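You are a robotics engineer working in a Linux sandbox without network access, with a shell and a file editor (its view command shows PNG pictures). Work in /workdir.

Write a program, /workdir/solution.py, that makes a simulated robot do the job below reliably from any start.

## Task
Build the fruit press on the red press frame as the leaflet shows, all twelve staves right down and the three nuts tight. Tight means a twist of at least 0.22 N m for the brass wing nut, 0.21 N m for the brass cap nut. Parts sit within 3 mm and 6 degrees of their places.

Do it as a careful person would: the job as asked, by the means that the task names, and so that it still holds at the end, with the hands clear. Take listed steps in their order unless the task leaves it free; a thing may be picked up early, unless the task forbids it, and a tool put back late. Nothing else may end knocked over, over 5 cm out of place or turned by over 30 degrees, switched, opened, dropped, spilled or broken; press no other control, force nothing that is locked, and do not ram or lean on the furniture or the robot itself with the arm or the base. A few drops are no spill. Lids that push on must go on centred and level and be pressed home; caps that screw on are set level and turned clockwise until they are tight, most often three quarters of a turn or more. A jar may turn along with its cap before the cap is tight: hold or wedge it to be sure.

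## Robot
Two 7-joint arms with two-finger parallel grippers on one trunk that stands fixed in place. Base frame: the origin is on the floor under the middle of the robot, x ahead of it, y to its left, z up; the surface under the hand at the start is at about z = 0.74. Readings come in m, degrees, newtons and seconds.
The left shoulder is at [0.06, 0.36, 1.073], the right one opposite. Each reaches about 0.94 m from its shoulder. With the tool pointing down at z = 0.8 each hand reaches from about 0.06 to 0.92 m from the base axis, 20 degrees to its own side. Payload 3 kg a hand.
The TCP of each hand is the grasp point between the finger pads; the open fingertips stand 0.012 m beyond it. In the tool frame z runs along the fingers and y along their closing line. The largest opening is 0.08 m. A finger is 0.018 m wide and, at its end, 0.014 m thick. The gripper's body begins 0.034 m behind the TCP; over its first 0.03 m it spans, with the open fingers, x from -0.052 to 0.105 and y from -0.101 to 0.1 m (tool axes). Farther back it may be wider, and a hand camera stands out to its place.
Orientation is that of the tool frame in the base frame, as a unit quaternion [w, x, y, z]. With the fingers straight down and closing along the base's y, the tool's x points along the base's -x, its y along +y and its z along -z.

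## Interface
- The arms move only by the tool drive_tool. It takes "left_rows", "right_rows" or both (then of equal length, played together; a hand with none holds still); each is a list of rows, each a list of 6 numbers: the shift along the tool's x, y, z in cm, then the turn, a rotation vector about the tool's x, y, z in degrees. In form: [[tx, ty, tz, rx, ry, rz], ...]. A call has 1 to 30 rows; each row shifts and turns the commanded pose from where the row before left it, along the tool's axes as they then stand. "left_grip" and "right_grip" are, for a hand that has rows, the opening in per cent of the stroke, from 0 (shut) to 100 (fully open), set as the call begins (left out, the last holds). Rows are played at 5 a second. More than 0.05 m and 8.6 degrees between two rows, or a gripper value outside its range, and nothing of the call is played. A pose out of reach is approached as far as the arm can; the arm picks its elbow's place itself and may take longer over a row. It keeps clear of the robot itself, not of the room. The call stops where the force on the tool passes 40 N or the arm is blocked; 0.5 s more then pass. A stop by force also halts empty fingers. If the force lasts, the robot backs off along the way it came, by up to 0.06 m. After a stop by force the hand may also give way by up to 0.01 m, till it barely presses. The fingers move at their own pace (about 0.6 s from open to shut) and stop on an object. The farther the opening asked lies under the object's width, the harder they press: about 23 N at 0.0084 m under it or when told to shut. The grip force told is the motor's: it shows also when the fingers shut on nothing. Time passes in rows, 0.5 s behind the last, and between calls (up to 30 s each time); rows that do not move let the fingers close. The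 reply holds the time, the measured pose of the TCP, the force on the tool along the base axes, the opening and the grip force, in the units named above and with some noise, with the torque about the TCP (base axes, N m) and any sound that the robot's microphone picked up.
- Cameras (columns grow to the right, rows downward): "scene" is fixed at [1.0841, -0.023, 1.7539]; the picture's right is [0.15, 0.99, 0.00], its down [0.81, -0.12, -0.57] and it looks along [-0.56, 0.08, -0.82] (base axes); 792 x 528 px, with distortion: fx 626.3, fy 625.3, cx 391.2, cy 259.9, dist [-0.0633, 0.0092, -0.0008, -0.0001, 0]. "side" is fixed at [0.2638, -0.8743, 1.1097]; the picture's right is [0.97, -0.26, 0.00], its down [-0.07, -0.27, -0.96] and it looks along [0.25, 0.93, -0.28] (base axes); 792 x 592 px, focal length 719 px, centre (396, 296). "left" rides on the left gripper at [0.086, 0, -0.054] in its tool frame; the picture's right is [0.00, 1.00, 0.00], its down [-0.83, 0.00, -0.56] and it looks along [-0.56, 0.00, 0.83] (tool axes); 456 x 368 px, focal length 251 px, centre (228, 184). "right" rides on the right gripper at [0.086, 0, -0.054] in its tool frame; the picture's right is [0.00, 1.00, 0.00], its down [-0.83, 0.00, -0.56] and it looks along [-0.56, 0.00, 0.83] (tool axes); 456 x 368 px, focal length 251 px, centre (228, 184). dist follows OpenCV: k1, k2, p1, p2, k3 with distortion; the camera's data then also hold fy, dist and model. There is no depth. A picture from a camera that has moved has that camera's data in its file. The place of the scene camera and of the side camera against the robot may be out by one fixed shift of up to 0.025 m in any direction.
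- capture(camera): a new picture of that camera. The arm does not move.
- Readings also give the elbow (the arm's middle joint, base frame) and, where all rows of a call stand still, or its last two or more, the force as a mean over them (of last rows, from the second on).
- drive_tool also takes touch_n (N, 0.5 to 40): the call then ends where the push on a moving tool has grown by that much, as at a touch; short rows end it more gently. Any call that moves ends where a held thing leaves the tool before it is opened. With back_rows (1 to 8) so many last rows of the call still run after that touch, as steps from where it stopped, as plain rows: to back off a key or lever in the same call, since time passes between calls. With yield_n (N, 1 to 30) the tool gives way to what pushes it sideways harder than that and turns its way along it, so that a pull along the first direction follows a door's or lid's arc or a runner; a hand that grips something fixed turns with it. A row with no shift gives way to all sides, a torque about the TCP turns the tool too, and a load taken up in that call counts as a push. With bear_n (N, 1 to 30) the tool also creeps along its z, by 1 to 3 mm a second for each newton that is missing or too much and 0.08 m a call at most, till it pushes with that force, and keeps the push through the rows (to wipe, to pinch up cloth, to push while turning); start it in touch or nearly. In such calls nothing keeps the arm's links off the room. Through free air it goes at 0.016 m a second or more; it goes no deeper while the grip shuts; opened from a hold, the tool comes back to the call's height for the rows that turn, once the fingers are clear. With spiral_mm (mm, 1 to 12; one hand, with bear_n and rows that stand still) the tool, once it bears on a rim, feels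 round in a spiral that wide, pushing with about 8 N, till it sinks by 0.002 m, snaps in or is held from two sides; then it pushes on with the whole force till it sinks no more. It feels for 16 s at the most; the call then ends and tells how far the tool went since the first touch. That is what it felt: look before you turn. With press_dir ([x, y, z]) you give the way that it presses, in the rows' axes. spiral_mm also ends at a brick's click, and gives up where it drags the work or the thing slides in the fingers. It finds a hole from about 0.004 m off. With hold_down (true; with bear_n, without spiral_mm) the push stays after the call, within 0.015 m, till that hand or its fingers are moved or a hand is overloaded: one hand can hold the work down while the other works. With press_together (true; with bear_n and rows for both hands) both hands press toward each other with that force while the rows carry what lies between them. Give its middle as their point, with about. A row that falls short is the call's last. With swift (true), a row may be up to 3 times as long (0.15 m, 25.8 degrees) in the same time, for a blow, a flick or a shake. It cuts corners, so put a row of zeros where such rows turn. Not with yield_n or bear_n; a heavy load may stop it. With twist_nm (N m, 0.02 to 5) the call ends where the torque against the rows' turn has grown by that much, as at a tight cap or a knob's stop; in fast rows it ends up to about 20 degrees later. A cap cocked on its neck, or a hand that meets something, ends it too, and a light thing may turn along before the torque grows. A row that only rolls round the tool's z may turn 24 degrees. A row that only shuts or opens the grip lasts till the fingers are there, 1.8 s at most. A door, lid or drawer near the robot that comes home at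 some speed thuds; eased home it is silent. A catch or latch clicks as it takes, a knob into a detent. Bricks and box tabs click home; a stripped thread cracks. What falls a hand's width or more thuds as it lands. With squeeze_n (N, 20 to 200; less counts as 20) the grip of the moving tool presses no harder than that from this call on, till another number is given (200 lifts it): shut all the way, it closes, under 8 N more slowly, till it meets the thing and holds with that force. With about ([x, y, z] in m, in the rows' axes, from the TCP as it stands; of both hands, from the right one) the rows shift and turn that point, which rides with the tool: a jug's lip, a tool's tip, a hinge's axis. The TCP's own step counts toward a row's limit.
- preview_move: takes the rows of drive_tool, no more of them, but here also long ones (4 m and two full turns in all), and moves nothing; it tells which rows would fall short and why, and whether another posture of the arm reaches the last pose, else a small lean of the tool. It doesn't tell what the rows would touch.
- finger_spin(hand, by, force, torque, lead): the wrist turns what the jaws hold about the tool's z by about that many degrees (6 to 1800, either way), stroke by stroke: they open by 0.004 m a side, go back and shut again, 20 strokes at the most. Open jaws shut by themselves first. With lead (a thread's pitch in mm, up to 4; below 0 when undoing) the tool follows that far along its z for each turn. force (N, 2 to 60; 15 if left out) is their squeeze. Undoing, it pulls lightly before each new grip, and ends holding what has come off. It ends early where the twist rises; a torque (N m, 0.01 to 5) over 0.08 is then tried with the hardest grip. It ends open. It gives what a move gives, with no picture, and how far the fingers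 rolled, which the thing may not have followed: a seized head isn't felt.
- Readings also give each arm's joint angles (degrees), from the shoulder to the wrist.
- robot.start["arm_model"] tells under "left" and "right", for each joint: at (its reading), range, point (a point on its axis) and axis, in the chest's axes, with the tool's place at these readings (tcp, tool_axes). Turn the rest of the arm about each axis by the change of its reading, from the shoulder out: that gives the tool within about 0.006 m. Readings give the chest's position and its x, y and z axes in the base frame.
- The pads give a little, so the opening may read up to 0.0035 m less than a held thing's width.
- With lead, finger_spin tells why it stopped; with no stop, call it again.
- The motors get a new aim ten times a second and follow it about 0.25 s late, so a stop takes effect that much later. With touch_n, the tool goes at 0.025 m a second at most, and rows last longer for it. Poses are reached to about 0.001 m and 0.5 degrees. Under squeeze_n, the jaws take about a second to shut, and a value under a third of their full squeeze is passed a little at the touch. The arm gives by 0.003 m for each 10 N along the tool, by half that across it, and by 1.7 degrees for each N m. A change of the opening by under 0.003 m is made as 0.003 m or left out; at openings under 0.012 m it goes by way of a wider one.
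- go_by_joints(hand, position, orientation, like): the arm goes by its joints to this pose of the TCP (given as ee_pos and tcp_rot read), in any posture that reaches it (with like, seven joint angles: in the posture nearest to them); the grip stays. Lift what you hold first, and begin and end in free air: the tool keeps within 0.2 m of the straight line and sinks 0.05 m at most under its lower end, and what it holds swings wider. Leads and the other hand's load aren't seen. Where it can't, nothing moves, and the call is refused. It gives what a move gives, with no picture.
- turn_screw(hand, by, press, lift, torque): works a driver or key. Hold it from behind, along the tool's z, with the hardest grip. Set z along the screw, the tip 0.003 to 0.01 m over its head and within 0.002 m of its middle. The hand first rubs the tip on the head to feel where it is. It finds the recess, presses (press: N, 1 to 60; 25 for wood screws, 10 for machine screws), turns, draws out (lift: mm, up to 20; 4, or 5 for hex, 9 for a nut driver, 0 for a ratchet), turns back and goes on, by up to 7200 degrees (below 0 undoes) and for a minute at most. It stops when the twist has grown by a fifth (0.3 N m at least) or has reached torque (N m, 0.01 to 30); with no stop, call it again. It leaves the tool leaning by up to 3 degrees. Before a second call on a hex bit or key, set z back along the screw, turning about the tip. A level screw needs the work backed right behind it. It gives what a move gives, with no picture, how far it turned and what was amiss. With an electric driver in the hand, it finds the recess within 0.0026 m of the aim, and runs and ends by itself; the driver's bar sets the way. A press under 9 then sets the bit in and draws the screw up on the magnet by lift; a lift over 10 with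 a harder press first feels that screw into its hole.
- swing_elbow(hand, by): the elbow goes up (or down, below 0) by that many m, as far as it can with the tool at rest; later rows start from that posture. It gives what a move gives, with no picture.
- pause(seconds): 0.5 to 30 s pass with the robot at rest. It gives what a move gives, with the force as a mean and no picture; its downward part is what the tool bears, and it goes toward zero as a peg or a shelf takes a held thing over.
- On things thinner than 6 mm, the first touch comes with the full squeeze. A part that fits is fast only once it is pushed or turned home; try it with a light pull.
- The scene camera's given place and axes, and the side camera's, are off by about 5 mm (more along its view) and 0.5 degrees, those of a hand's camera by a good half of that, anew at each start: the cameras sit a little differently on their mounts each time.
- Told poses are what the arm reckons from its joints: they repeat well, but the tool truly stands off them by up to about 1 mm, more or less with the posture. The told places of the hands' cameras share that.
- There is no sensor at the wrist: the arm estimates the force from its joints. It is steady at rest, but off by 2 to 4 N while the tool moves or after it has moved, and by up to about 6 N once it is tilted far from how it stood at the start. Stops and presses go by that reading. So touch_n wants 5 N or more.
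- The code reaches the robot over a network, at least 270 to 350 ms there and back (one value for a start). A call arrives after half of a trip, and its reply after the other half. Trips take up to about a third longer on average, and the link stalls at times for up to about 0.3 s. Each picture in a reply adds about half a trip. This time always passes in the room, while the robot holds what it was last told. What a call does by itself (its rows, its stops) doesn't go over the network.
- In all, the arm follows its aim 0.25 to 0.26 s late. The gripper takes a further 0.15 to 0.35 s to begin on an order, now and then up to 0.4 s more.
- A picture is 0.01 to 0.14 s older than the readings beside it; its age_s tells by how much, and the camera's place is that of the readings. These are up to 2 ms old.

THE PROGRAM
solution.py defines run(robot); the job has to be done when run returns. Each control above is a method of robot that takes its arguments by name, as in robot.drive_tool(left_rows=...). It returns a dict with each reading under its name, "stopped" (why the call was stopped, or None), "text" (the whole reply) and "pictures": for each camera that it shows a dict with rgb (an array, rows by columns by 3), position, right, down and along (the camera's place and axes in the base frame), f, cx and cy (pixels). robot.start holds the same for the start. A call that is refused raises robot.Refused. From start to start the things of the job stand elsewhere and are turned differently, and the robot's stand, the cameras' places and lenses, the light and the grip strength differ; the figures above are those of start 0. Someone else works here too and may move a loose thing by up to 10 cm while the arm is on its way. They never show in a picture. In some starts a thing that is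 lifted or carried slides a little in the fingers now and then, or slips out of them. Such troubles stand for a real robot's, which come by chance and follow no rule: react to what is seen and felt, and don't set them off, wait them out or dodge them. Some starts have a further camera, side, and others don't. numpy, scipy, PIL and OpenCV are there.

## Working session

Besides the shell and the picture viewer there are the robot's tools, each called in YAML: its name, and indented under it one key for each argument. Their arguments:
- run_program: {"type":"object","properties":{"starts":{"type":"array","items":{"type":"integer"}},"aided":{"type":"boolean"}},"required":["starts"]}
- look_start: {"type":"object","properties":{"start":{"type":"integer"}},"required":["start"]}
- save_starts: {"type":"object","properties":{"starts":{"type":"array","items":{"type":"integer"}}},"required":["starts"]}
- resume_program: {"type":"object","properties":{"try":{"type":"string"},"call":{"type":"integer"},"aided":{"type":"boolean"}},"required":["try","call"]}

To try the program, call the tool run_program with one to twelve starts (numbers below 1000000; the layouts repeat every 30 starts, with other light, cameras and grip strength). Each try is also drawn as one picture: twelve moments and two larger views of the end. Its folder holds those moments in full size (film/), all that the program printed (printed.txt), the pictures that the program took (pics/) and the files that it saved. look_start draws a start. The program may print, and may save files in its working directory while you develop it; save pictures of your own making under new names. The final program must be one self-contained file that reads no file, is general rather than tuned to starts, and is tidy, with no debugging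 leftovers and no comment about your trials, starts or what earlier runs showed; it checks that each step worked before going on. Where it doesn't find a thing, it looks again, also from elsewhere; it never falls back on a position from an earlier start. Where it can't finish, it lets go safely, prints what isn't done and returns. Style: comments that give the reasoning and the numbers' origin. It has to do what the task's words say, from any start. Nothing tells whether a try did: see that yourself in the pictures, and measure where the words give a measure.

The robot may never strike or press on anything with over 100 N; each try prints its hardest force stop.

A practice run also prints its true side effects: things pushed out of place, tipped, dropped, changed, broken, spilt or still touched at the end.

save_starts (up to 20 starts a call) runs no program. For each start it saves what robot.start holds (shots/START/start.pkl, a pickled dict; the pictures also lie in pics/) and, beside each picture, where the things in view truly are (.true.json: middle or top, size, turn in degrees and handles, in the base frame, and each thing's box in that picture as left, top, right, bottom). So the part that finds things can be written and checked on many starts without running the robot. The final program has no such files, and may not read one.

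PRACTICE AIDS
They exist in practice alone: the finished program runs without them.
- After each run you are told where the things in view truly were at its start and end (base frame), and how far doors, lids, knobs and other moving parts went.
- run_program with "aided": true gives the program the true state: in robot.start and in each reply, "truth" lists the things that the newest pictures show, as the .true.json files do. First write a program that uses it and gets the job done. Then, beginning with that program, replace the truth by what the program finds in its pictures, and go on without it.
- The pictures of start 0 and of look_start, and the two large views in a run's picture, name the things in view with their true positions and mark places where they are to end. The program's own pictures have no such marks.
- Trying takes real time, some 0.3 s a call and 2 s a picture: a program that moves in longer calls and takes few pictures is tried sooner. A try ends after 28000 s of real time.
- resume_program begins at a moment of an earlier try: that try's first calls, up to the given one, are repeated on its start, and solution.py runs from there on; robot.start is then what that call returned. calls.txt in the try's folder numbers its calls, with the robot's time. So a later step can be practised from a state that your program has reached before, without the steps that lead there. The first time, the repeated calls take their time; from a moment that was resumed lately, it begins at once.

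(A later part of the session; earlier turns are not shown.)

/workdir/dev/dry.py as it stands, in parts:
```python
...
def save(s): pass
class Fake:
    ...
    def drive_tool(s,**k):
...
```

View /workdir/runs/041_start125/film.png

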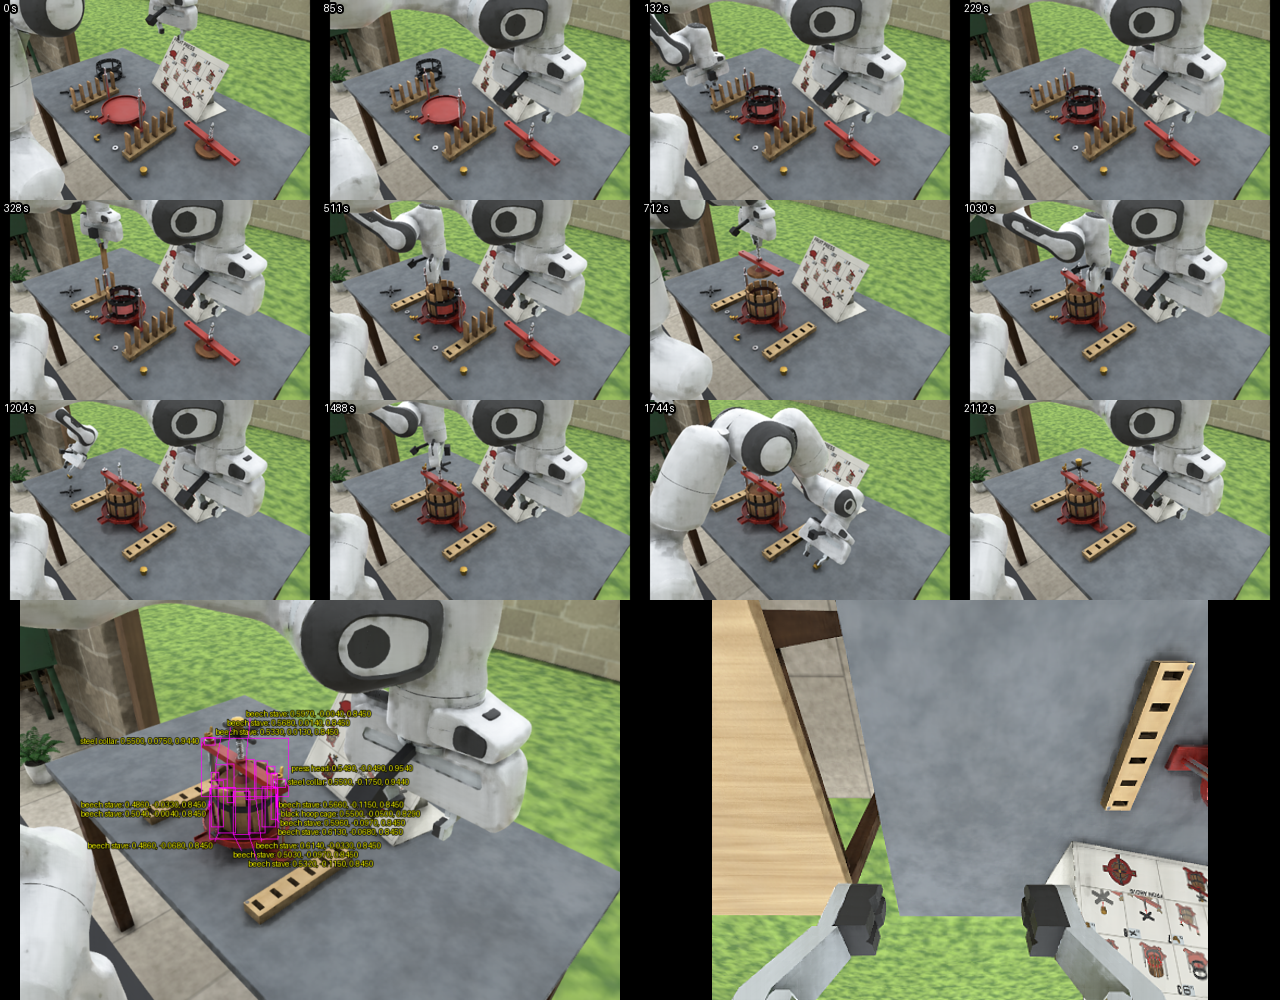

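View /workdir/runs/041_start131/film.png

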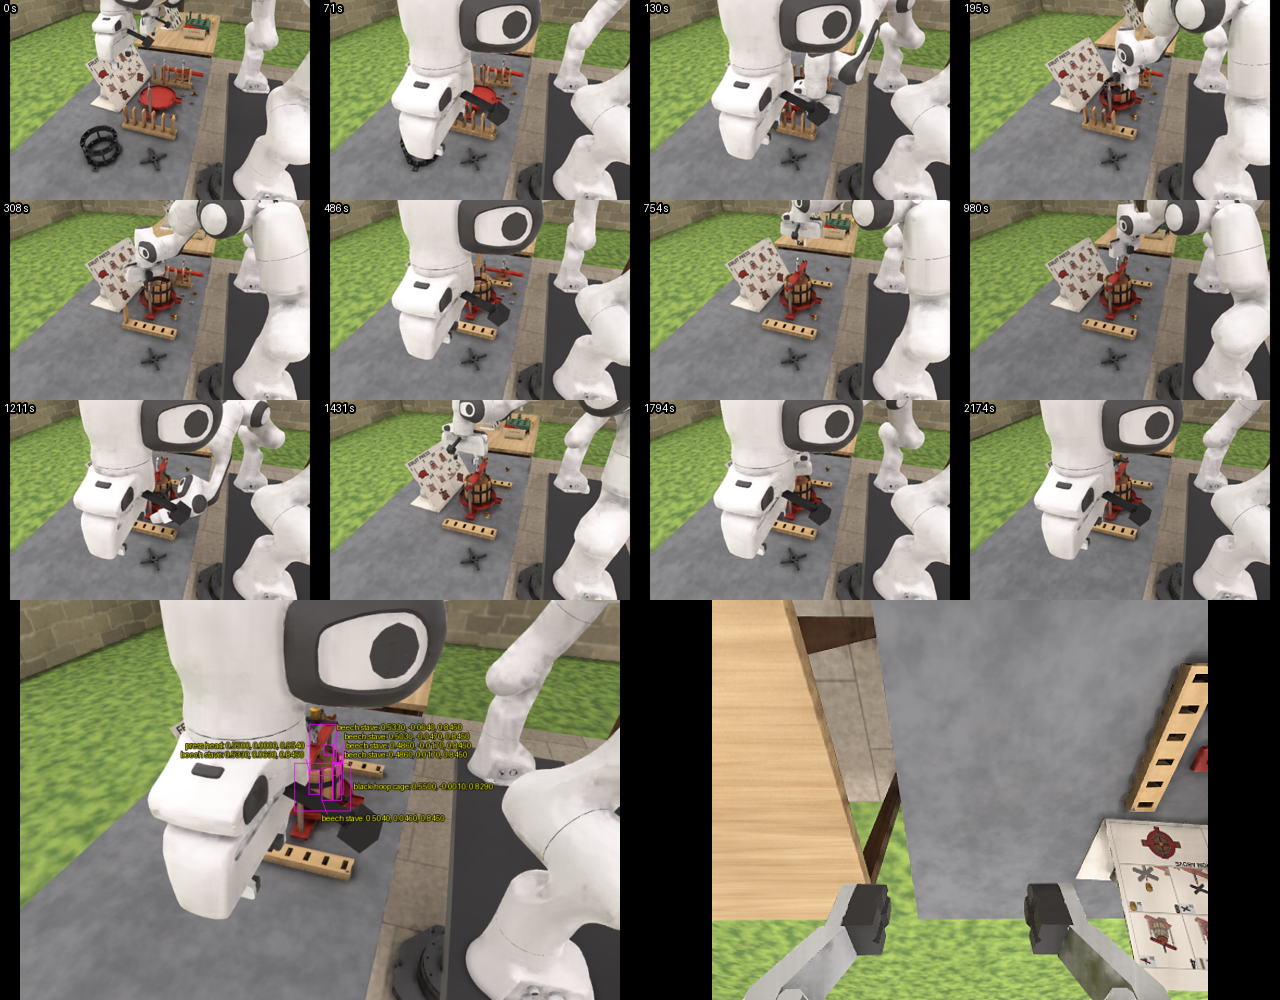

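```bash
cd /workdir; ls runs/041_start131/pics | tail -14; grep -n "took" solution.py; grep -n "def " src/h_press.py
```

```text
843_right.json
843_right.png
849_left.json
849_left.png
857_left.json
857_left.png
862_left.json
862_left.png
868_right.json
868_right.png
877_right.json
877_right.png
885_right.json
885_right.png
2538:        print(f"The {nut.kind} took {twist:.2f} N m and turned {nut.turned:.0f} degrees.")
19:    def build(self):
29:    def fit_all(self, *kinds):
44:    def attempt(self, step, *arguments):
68:    def give_seats(self):
70:        def way(start, end):
80:    def clear_away(self, kinds):
92:    def inspect(self, arm, thing, poses, state):
104:    def fell_in(self, thing):
113:    def put_in(self, thing):
125:    def screw_on(self, nut):
134:    def start_nut(self, nut):
157:    def nut_pose(self, nut, yaw):
160:    def grip_nut(self, arm, nut):
170:    def tighten(self, nut):
201:    def final_twist(self, nut):
213:def run(robot):
```

```bash
cd /workdir; tail -60 runs/041_start125/calls.txt | cut -c1-220
```

```text
921 2041.0 s drive_tool
922 2042.1 s drive_tool
923 2043.1 s drive_tool
924 2044.1 s drive_tool
925 2045.1 s drive_tool
926 2046.1 s drive_tool
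927 2047.2 s drive_tool
928 2048.3 s drive_tool
929 2049.3 s drive_tool
930 2050.3 s drive_tool
931 2051.3 s drive_tool
932 2052.3 s drive_tool
933 2053.4 s drive_tool
934 2054.4 s drive_tool
935 2055.4 s drive_tool
936 2056.4 s drive_tool
937 2057.4 s drive_tool
938 2058.5 s drive_tool
939 2059.5 s drive_tool
940 2060.5 s drive_tool
941 2061.5 s drive_tool
942 2062.5 s drive_tool
943 2063.6 s drive_tool
944 2064.6 s drive_tool
945 2065.6 s drive_tool
946 2066.6 s drive_tool
947 2067.7 s drive_tool
948 2068.7 s drive_tool
949 2069.7 s drive_tool
950 2070.7 s drive_tool
951 2071.8 s drive_tool
952 2072.8 s drive_tool
953 2073.8 s drive_tool
954 2075.8 s drive_tool
955 2079.4 s drive_tool
956 2080.8 s drive_tool
957 2083.1 s drive_tool
958 2084.1 s drive_tool
959 2085.1 s drive_tool
960 2086.1 s drive_tool
961 2087.1 s drive_tool
962 2088.1 s drive_tool
963 2089.2 s drive_tool
964 2090.2 s drive_tool
965 2091.2 s drive_tool
966 2092.2 s drive_tool
967 2093.3 s drive_tool
968 2094.3 s drive_tool
969 2095.3 s drive_tool
970 2096.3 s drive_tool
971 2097.3 s drive_tool
972 2098.3 s drive_tool
973 2099.4 s drive_tool
974 2100.4 s drive_tool
975 2101.4 s drive_tool
976 2103.6 s drive_tool
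977 2105.7 s drive_tool
978 2106.0 s capture
979 2110.5 s drive_tool
980 2111.9 s drive_tool
```

```bash
cd /workdir; sed -n 1,225p src/h_press.py
```

```text
# --------------------------------------------------------------------------
# The leaflet's steps.
# --------------------------------------------------------------------------

# All three threads have a lead of 1.25 mm, and a nut takes hold 7.7 mm over its seat.
LEAD, NUT_RISE = 1.25 * MM / 360, 7.7 * MM
SEATING = NUT_RISE / LEAD       # degrees from there to the seat
TIGHT = {"wing nut": 0.22, "cap nut": 0.21}
TWIST_NOISE = 0.085             # N m: the arm's estimate scatters by this from move to move
# A weak grip slips round the smooth cap nut at about the mark. Under that twist the nut
# creeps on, 0.4 degrees a second for each N m, and holds 0.025 N m more for each degree:
# so it gains a hundredth in each step, as a step lasts a good second.
CREEP = 0.01


class Press(Hands):
    def build(self):
        if not self.attempt(self.survey):
            return
        self.give_seats()
        self.attempt(self.clear_away, ("cage", "stave"))
        if not self.fit_all("cage", "stave"):
            return
        self.attempt(self.clear_away, ("head",))
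        self.fit_all("head", "collar", "wing nut", "handle", "cap nut")

    def fit_all(self, *kinds):
        """Builds in all parts of these kinds, in this order; tells whether it did.
        A part that can't be got at now may be once its like are out of the way."""
        for kind in kinds:
            waiting, failures = self.all_of(kind), 0
            while waiting:
                thing = waiting.pop(0)
                if self.attempt(self.screw_on if kind in TIGHT else self.put_in, thing):
                    failures = 0
                    continue
                waiting, failures = [*waiting, thing], failures + 1
                if failures == len(waiting):
                    return False
        return True

    def attempt(self, step, *arguments):
        """Does a step, and tells whether it got done. After trouble it lets
        go, looks round and begins the step anew, unless it is stuck again."""
        patience = 8
        while patience > 0:
            try:
                step(*arguments)
                save(self)  #DEV
                return True
            except Trouble as trouble:
                print(f"Trouble: {trouble}.")
                say('TROUBLE', str(trouble)[:200])  #DEV
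                save(self)  #DEV
                patience -= 4 if isinstance(trouble, Stuck) else 1
            self.missed += self.trying
            self.trying = []
            with contextlib.suppress(Trouble):
                self.let_go()
            with contextlib.suppress(Trouble):
                if self.frame:
                    self.review()
            save(self)  #DEV
        return False

    def give_seats(self):
        """Like parts share out their seats so that the ways are short, and within one arm's reach."""
        def way(start, end):
            stretch = min(max(arm.stretch(start), arm.stretch(end)) for arm in self.arms)
            return norm(end - start) ** 2 + 100 * max(0.0, stretch - REACH + 0.05) ** 2

        for kind, part in PARTS.items():
            things, seats = self.all_of(kind), [self.frame.pose @ seat for seat in part.seats]
            ways = [[way(thing.middle, place_of(seat)) for seat in seats] for thing in things]
            for k, seat in zip(*optimize.linear_sum_assignment(ways)):
                things[k].seat = seats[seat]

    def clear_away(self, kinds):
        """Sets out the small parts that will be hard to get at once these kinds are built in."""
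        for thing in [thing for kind in SMALL for thing in self.all_of(kind, "loose")]:
            for _ in range(4):
                later = self.effort(thing, [Thing(other.kind, other.seat) if other.kind in kinds else other
                                            for other in self.others(thing)])
                plan = later > DEAR and self.effort(thing, self.others(thing)) < later - 0.2 and self.plan_setting_out(thing)
                say('clear?', thing.kind, f'later {later:.2f}', plan and round(plan.first, 2))  #DEV
                if not plan:
                    break
                self.set_out(thing, plan)

    def inspect(self, arm, thing, poses, state):
        """Looks whether a thing that was let go is at one of the poses, within the
        3 mm that the job allows; if not, it counts as lost."""
        view, others = arm.look(), self.others(thing)
        seen = match_edges(thing.kind, [view], others, poses, 0.004, 2)
        off = norm(place_of(seen.pose) - place_of(poses[0]))
        say('inspect', thing.kind, mmdeg(inv(poses[0]) @ seen.pose), f'e{seen.edges:.2f} c{seen.colour:.2f}')  #DEV
        if not seen.convincing or off > 0.003:
            thing.state = "lost"
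            raise Trouble(f"the {thing.kind} is not in its place")
        thing.pose, thing.state = flat(*place_of(poses[0]), yaw_of(seen.pose)), state

    def fell_in(self, thing):
        """Whether a part turns out to be in a free seat of its kind; if so, it keeps that one."""
        for other in self.all_of(thing.kind, "loose"):
            off = inv(other.seat) @ thing.pose
            if norm(place_of(off)) < 0.003 and tilt_of(off) < 5 and abs(wrap(yaw_of(off), PARTS[thing.kind].period)) < 8:
                thing.seat, other.seat, thing.state = other.seat, thing.seat, "built in"
                return True
        return False

    def put_in(self, thing):
        if thing.state == "lost":
            self.search(thing)
        if self.fell_in(thing):
            return
        plan = self.take(thing)
        self.fit_in(plan.arm, plan.goal)
        self.release(plan.arm)
        self.inspect(plan.arm, thing, [plan.goal], "built in")

    # ---- the nuts

    def screw_on(self, nut):
        if nut.state == "lost":
            self.search(nut)
        if nut.arm and norm(place_of(nut.pose) - place_of(self.nut_pose(nut, 0))) < 0.005:
            nut.state = "started"
        if nut.state == "loose":
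            self.start_nut(nut)
        self.tighten(nut)

    def start_nut(self, nut):
        """Sets a nut on its stud and turns it under light pressure till it holds."""
        plan = self.take(nut)
        arm, goal = plan.arm, plan.goal
        for _ in range(3):
            # The wrist winds back beforehand, so that the first stroke is a long one.
            self.travel(arm, lifted(goal @ inv(arm.hold), PARTS[nut.kind].entry * MM + 0.025))
            goal = goal @ turn(Z * -arm.roll(10 - arm.roll_room(-1)))
            seat = self.fit_in(arm, goal, NUT_RISE)
            turned = arm.roll(min(235.0, arm.roll_room()), 8.5, bear_n=5)
            nut.seat, nut.arm, nut.turned, nut.twists = seat, arm, turned, []
            # A light pull: a nut that has taken hold keeps the hand from rising. The
            # first 5 mm or so only take back the arm's give under the pressure.
            low = arm.pose[2, 3]
            arm.slide(0.013 * Z, 0.001, touch_n=7)
            risen = arm.pose[2, 3] - low
            say('started', nut.kind, f'turned {turned:.0f} z {(low - seat[2, 3] + arm.hold[2, 3] * -1) / MM:.2f} risen {risen / MM:.2f}', arm.force, arm.stopped)  #DEV
            if risen < 0.004:
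                nut.state = "started"
                self.release(arm, 0.02)
                return
        raise Trouble(f"the {nut.kind} does not take its thread")

    def nut_pose(self, nut, yaw):
        return flat(*place_of(nut.seat), yaw) @ shift(z=max(0.0, NUT_RISE - nut.turned * LEAD))

    def grip_nut(self, arm, nut):
        """Shuts the fingers on a nut, with the TCP put back on the stud's axis first."""
        grip = PARTS[nut.kind].grips[0]
        nut.pose = self.nut_pose(nut, yaw_of(arm.pose @ FINGERS_DOWN))
        from_above = arm.pose[2, 3] > nut.pose[2, 3] + 0.03
        arm.follow(between(arm.pose, nut.pose @ grip.pose, 0.005), touch_n=TOUCH if from_above else None)
        arm.set_grip(0.0)
        if not grip.fits(arm.gap):
            raise Trouble(f"the {nut.kind} could not be gripped on its stud")

    def tighten(self, nut):
        """Runs a nut down in long strokes, then in short steps till the twist is
        surely over what is asked."""
        arm, grip = nut.arm, PARTS[nut.kind].grips[0]
        period, wide = (180, 0.056) if nut.kind == "wing nut" else (36, 0.04)
        self.travel(arm, lifted(self.nut_pose(nut, yaw_of(arm.pose @ FINGERS_DOWN)) @ grip.pose, HOVER), wide)
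        yaws = yaw_of(arm.pose @ FINGERS_DOWN) + np.arange(-period / 2, period / 2, 9)
        self.inspect(arm, nut, [self.nut_pose(nut, yaw) for yaw in yaws], "started")
        arm.roll(-wrap(yaw_of(nut.pose) - yaw_of(arm.pose @ FINGERS_DOWN), period))
        self.grip_nut(arm, nut)
        while (twist := self.final_twist(nut)) is None:
            if len(nut.twists) > 400:
                raise Trouble(f"the {nut.kind} does not get tight")
            if arm.roll_room() < 10:
                arm.set_grip(wide)
                arm.roll(-(arm.roll_room(-1) // period) * period, 24.0)
                self.grip_nut(arm, nut)
            far = SEATING - 220 - nut.turned
            early = bool(nut.twists) and nut.twists[-1][1] > 0.45
            if far < 10 or early:
                nut.turned += arm.roll(6.0, rest=0)
            else:
                nut.turned += arm.roll(min(far, arm.roll_room()), twist_nm=0.6)
            nut.twists.append((nut.turned, arm.torque[2]))
            say(f'turn {nut.turned:.0f} T {arm.torque[2]:.2f} F', arm.force, arm.gap, arm.stopped)  #DEV
            if abs(nut.turned - SEATING + 220) < 5: save(self)  #DEV
        self.release(arm, 0.012)
        yaws = yaw_of(arm.pose @ FINGERS_DOWN) + np.arange(-period / 2, period / 2, 9)
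        self.inspect(arm, nut, [self.nut_pose(nut, yaw) for yaw in yaws], "built in")
        print(f"The {nut.kind} took {twist:.2f} N m and turned {nut.turned:.0f} degrees.")

    def final_twist(self, nut):
        """The mean of the last readings of the twist, less those of the nut running free. It is
        None until that, less three times its scatter and with the creep, makes 1.4 times the mark."""
        free = [twist for turned, twist in nut.twists[:-1] if turned < SEATING - 80]
        if len(free) < 3:
            return None
        counts = np.arange(1, len(nut.twists) + 1)
        means = np.cumsum([twist for _, twist in nut.twists[::-1]]) / counts - np.mean(free)
        sure = (means - 3 * TWIST_NOISE * np.sqrt(1 / counts + 1 / len(free))) * (1 + CREEP * counts)
        return means[sure.argmax()] if sure.max() > 1.4 * TIGHT[nut.kind] else None


def run(robot):
    press = Press(robot)
    press = begin(robot, Press)  #DEV
    press.build()
    for arm in press.arms:
        with contextlib.suppress(Trouble):
            press.park(arm)
    left = [thing.kind for thing in press.things if thing.state not in ("fixed", "built in")]
    if left or len(press.all_of("cap nut", "built in")) < 1:
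        print("Not done:", ", ".join(left) or "the whole press")
    else:
        print("The press is built.")
```

```bash
cd /workdir; for s in 125 126 127 128 129 130 131 132 133 134; do ls runs/041_start$s/pics/*.png | tail -2 | tr '\n' ' '; tail -4 runs/041_start$s/calls.txt | tr '\n' ';'; echo; done
```

```text
runs/041_start125/pics/864_right.png runs/041_start125/pics/872_right.png 977 2105.7 s drive_tool;978 2106.0 s capture;979 2110.5 s drive_tool;980 2111.9 s drive_tool;
runs/041_start126/pics/682_right.png runs/041_start126/pics/816_right.png 753 1602.4 s drive_tool;754 1602.7 s capture;755 1606.7 s drive_tool;756 1608.3 s go_by_joints;
runs/041_start127/pics/735_right.png runs/041_start127/pics/813_right.png 752 1649.3 s drive_tool;753 1649.6 s capture;754 1653.9 s drive_tool;755 1655.5 s go_by_joints;
runs/041_start128/pics/700_right.png runs/041_start128/pics/774_right.png 715 1590.2 s capture;716 1594.7 s drive_tool;717 1596.3 s swing_elbow;718 1597.9 s go_by_joints;
runs/041_start129/pics/828_right.png runs/041_start129/pics/974_right.png 912 1965.1 s drive_tool;913 1965.5 s capture;914 1969.2 s drive_tool;915 1971.0 s go_by_joints;
runs/041_start130/pics/652_right.png runs/041_start130/pics/828_right.png 766 1596.4 s drive_tool;767 1596.7 s capture;768 1601.3 s drive_tool;769 1602.7 s go_by_joints;
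runs/041_start131/pics/877_right.png runs/041_start131/pics/885_right.png 949 2166.3 s capture;950 2170.8 s drive_tool;951 2172.5 s swing_elbow;952 2174.1 s go_by_joints;
runs/041_start132/pics/729_right.png runs/041_start132/pics/827_right.png 766 1734.6 s drive_tool;767 1734.9 s capture;768 1742.1 s drive_tool;769 1743.1 s drive_tool;
runs/041_start133/pics/693_right.png runs/041_start133/pics/768_right.png 708 1592.4 s drive_tool;709 1592.7 s capture;710 1597.4 s drive_tool;711 1599.0 s go_by_joints;
runs/041_start134/pics/687_right.png runs/041_start134/pics/800_right.png 739 1636.7 s drive_tool;740 1638.8 s drive_tool;741 1639.0 s capture;742 1643.8 s drive_tool;
```

```bash
cd /workdir; cat > /tmp/ends.py <<'E'
import glob
from PIL import Image, ImageDraw
S=range(125,135)
W,H=456,368
sheet=Image.new('RGB',(W*4,H*3))
for i,s in enumerate(S):
    f=sorted(glob.glob(f'runs/041_start{s}/pics/*.png'), key=lambda p:int(p.split('/')[-1].split('_')[0]))
    im=Image.open(f[-1]).convert('RGB').resize((W,H))
    ImageDraw.Draw(im).text((4,4),f'{s} {f[-1].split("/")[-1]} n={len(f)}',fill='yellow')
    sheet.paste(im,(W*(i%4),H*(i//4)))
sheet.save('/tmp/ends_hand.png')
ims=[Image.open(sorted(glob.glob(f'runs/041_start{s}/film/*.png'))[-1]).convert('RGB') for s in S]
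print([im.size for im in ims])
W,H=620,400
sheet=Image.new('RGB',(W*3,H*4))
for i,(s,im) in enumerate(zip(S,ims)):
    im=im.resize((W,H)); ImageDraw.Draw(im).text((4,4),str(s),fill='yellow')
    sheet.paste(im,(W*(i%3),H*(i//3)))
sheet.save('/tmp/ends_film.png')
E
python3 /tmp/ends.py
```

```text
[(640, 400), (640, 400), (640, 400), (640, 400), (640, 400), (640, 400), (640, 400), (640, 400), (640, 400), (640, 400)]
```

View /tmp/ends_hand.png

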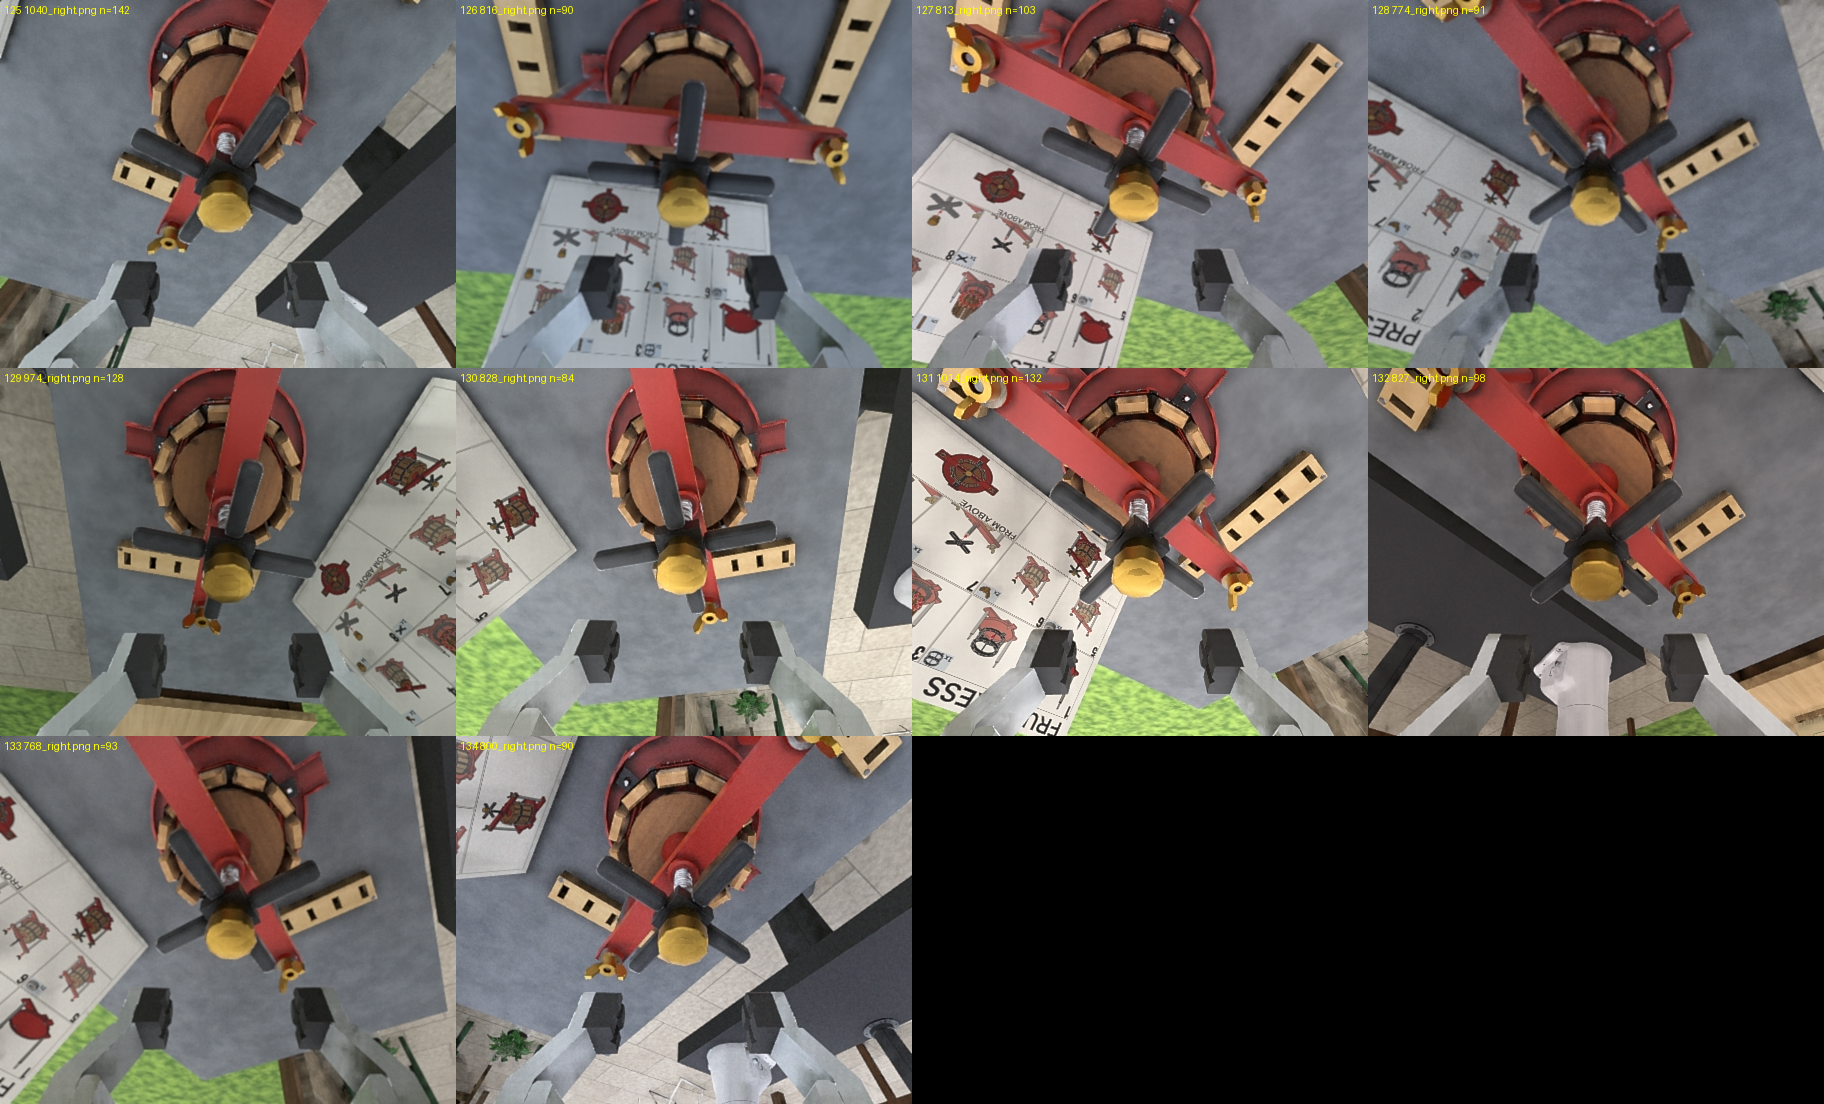

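View /tmp/ends_film.png

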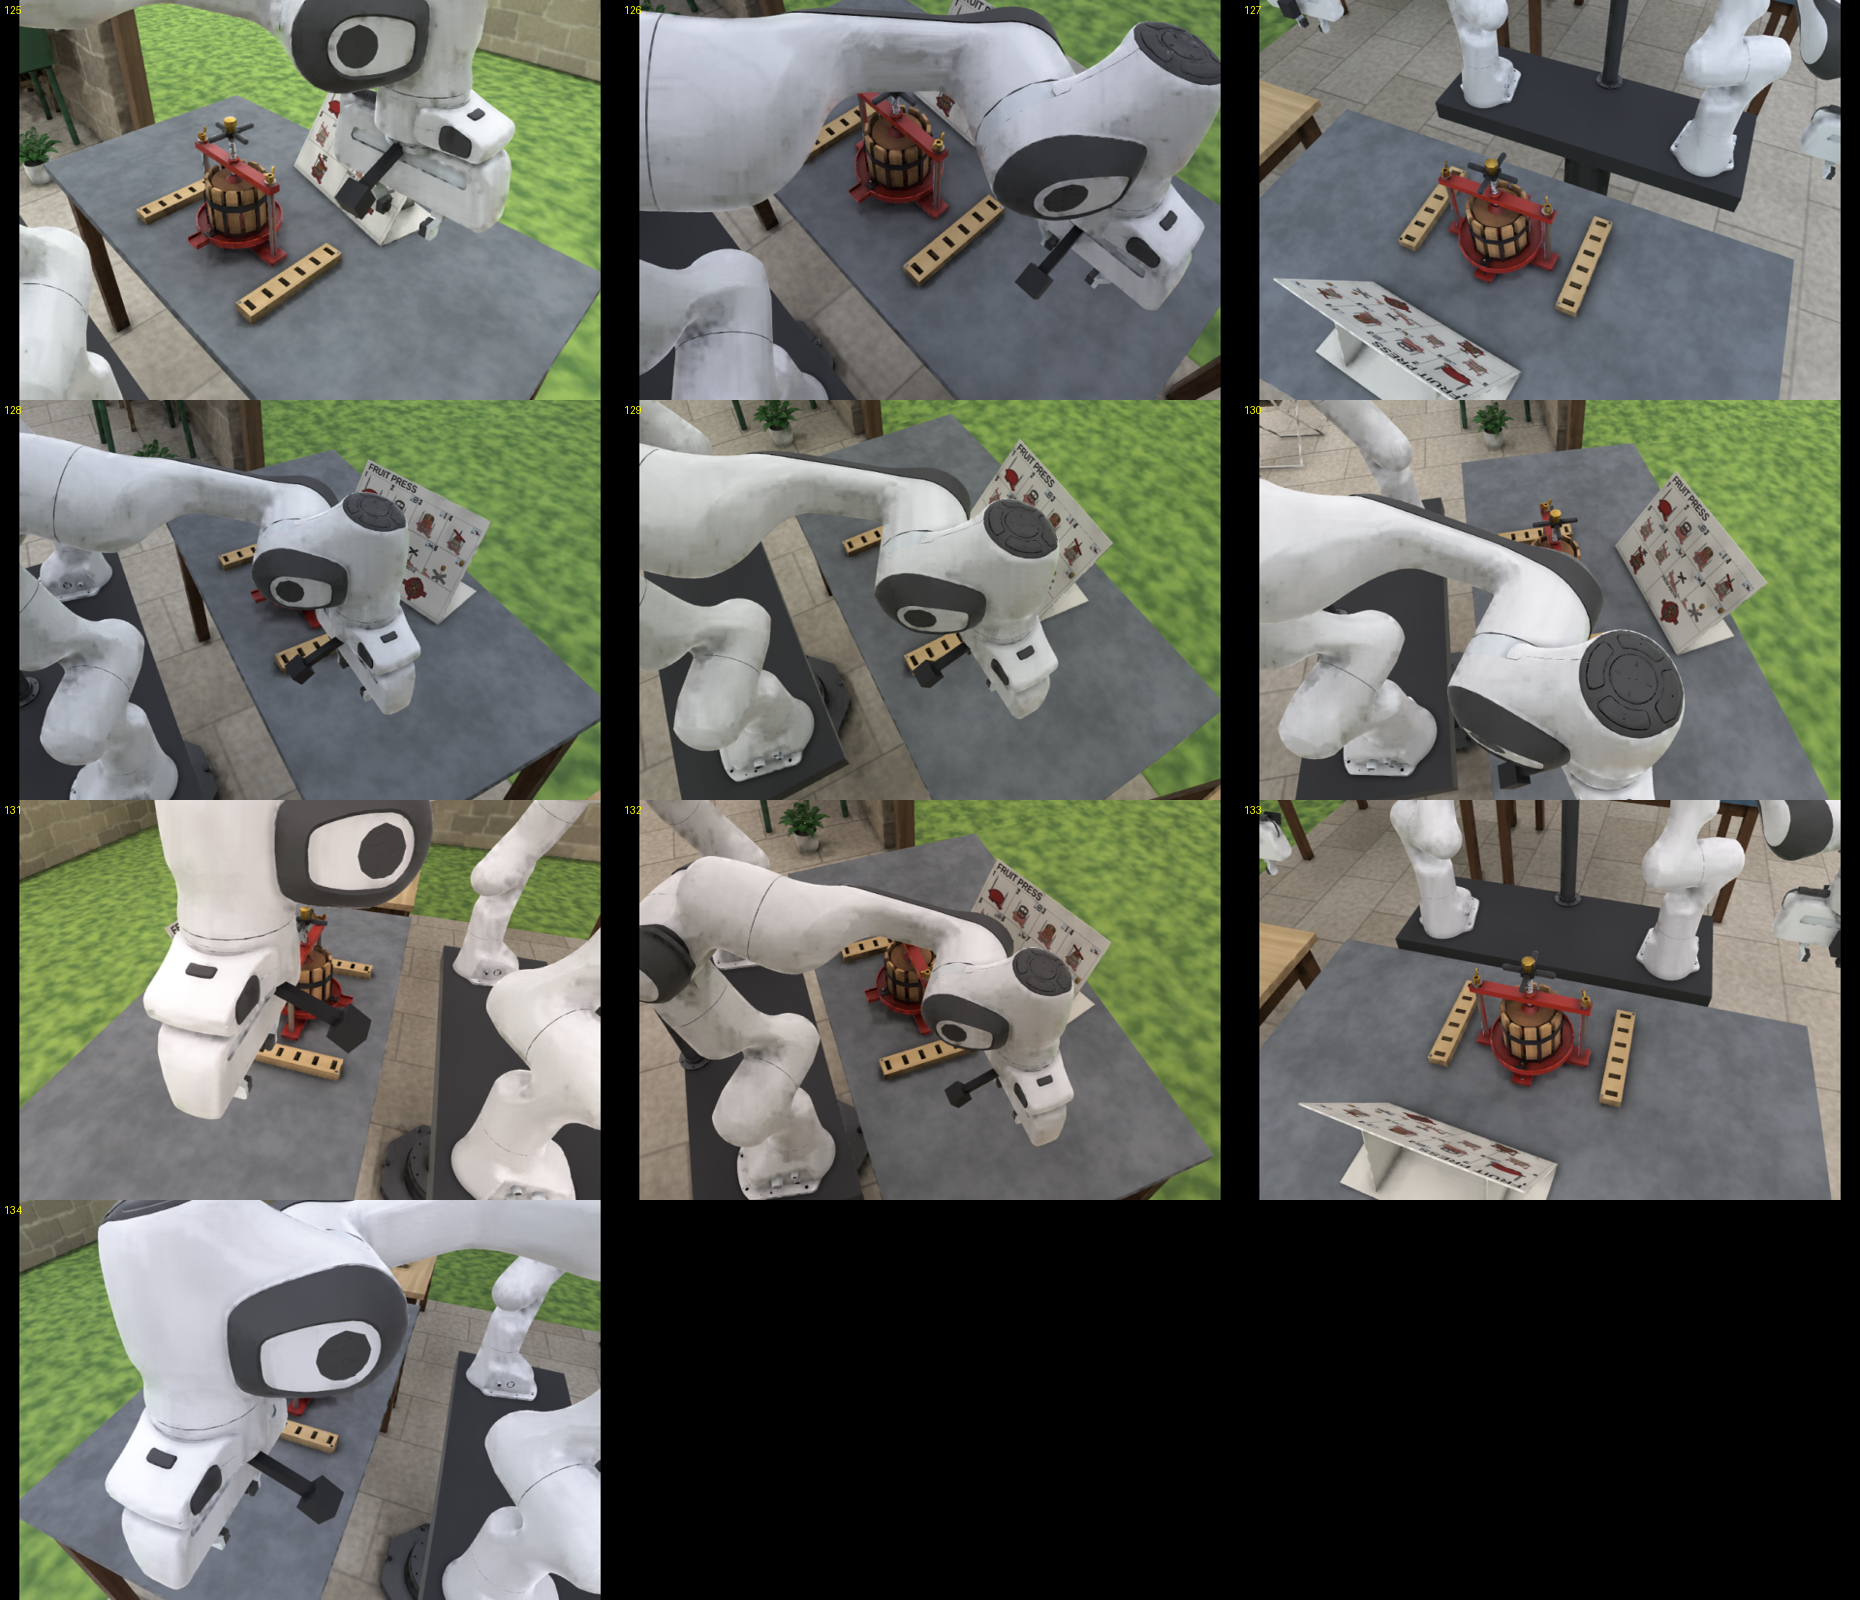

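```bash
cd /workdir; grep -n "def roll" -A22 src/d_arm.py | head -80; grep -n "def set_grip" -A16 src/d_arm.py; tail -28 runs/041_start130/calls.txt
```

```text
217:    def roll_room(self, way=1):
218-        """How far the wrist can still roll clockwise, seen from above (or, with -1, back)."""
219-        return abs(self.limits[6, int(way * self.roll_sign > 0)] - self.joints[6]) - 14.0
220-
221:    def roll(self, degrees, step=20.0, rest=2, **options):
222-        """Rolls about the fingers' axis, and tells how far it really went."""
223-        count = max(1, int(np.ceil(abs(degrees) / step)))
224-        pose, wrist = self.pose, self.joints[6]
225-        self.drive([[0, 0, 0, 0, 0, degrees / count]] * count + [STILL] * rest, **options)
226-        rough = self.roll_sign * (self.joints[6] - wrist)
227-        return rough + wrap(yaw_of(inv(pose) @ self.pose) - rough)
228-
229-    def set_grip(self, opening, **options):
230-        """The fingers need up to 0.75 s to start and 0.6 s to travel."""
231-        self.drive([STILL] * 5, opening, **options)
232-
233-    def viewpoint(self, target, distance, yaw, pitch):
234-        """The hand's pose with target in the middle of its picture. The yaw counts from the arm's own side."""
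235-        pose = hand_pose((0, 0, 0), self.sign * yaw, pitch)
236-        return shift(*(target - apply(pose @ self.mount, Z * distance))) @ pose
237-
238-    def look(self):
239-        picture = self.robot.capture(camera=self.side)["pictures"][self.side]
240-        return View(picture, self)
229:    def set_grip(self, opening, **options):
230-        """The fingers need up to 0.75 s to start and 0.6 s to travel."""
231-        self.drive([STILL] * 5, opening, **options)
232-
233-    def viewpoint(self, target, distance, yaw, pitch):
234-        """The hand's pose with target in the middle of its picture. The yaw counts from the arm's own side."""
235-        pose = hand_pose((0, 0, 0), self.sign * yaw, pitch)
236-        return shift(*(target - apply(pose @ self.mount, Z * distance))) @ pose
237-
238-    def look(self):
239-        picture = self.robot.capture(camera=self.side)["pictures"][self.side]
240-        return View(picture, self)
742 1569.0 s drive_tool
743 1570.0 s drive_tool
744 1571.1 s drive_tool
745 1572.1 s drive_tool
746 1573.2 s drive_tool
747 1574.2 s drive_tool
748 1575.3 s drive_tool
749 1576.3 s drive_tool
750 1577.4 s drive_tool
751 1578.5 s drive_tool
752 1579.5 s drive_tool
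753 1580.5 s drive_tool
754 1581.6 s drive_tool
755 1582.6 s drive_tool
756 1583.7 s drive_tool
757 1584.7 s drive_tool
758 1585.8 s drive_tool
759 1586.8 s drive_tool
760 1587.9 s drive_tool
761 1589.0 s drive_tool
762 1590.0 s drive_tool
763 1591.0 s drive_tool
764 1592.1 s drive_tool
765 1594.3 s drive_tool
766 1596.4 s drive_tool
767 1596.7 s capture
768 1601.3 s drive_tool
769 1602.7 s go_by_joints
```

```bash
cd /workdir; cat > dev/undo.py <<'E'
"""Test only: does the finished cap nut hold against the hand's full twist, and for how long?"""
import numpy as np
STILL = [0] * 6
def run(robot):
    def go(rows, **k):
        return robot.drive_tool(right_rows=rows, **k)
    def roll(deg):
        n = max(1, int(np.ceil(abs(deg) / 20)))
        return go([[0, 0, 0, 0, 0, deg / n]] * n + [STILL] * 2)
    def steps(n, deg):
        return [go([[0, 0, 0, 0, 0, deg]])["right_ft_torque"][2] for _ in range(n)]
    def report(name, t):
        print(f"{name}: mean {np.mean(t):+.3f} +- {np.std(t) / np.sqrt(len(t)):.3f} n={len(t)}", np.round(t, 2).tolist())
    r = go([STILL] * 5, right_grip=55)
    q7 = r["right_joint angles"][6]
    r = roll(round((30 - q7) / 36) * 36 or 1e-3)
    print("q7", q7, "->", r["right_joint angles"][6], r["right_ee_pos"])
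    robot.capture(camera="right")
    free = []
    for _ in range(3):
        free += steps(18, -6); roll(108)
    report("free", free)
    base = np.mean(free)
    for stroke in range(8):
        r = go([STILL] * 5, right_grip=0); t0 = r["time"]
        t = steps(18, -6)
        r2 = go([STILL] * 5, right_grip=55)
        report(f"stroke {stroke} grip {r['right_grasp_force']} gap {r['right_finger_gap']} {r2['time'] - t0:.0f}s net", np.array(t) - base)
        roll(108)
        robot.capture(camera="right")
    free = []
    for _ in range(3):
        free += steps(18, -6); roll(108)
    report("free after", free)
E
cp dev/undo.py solution.py
```

```text
(no output)
```

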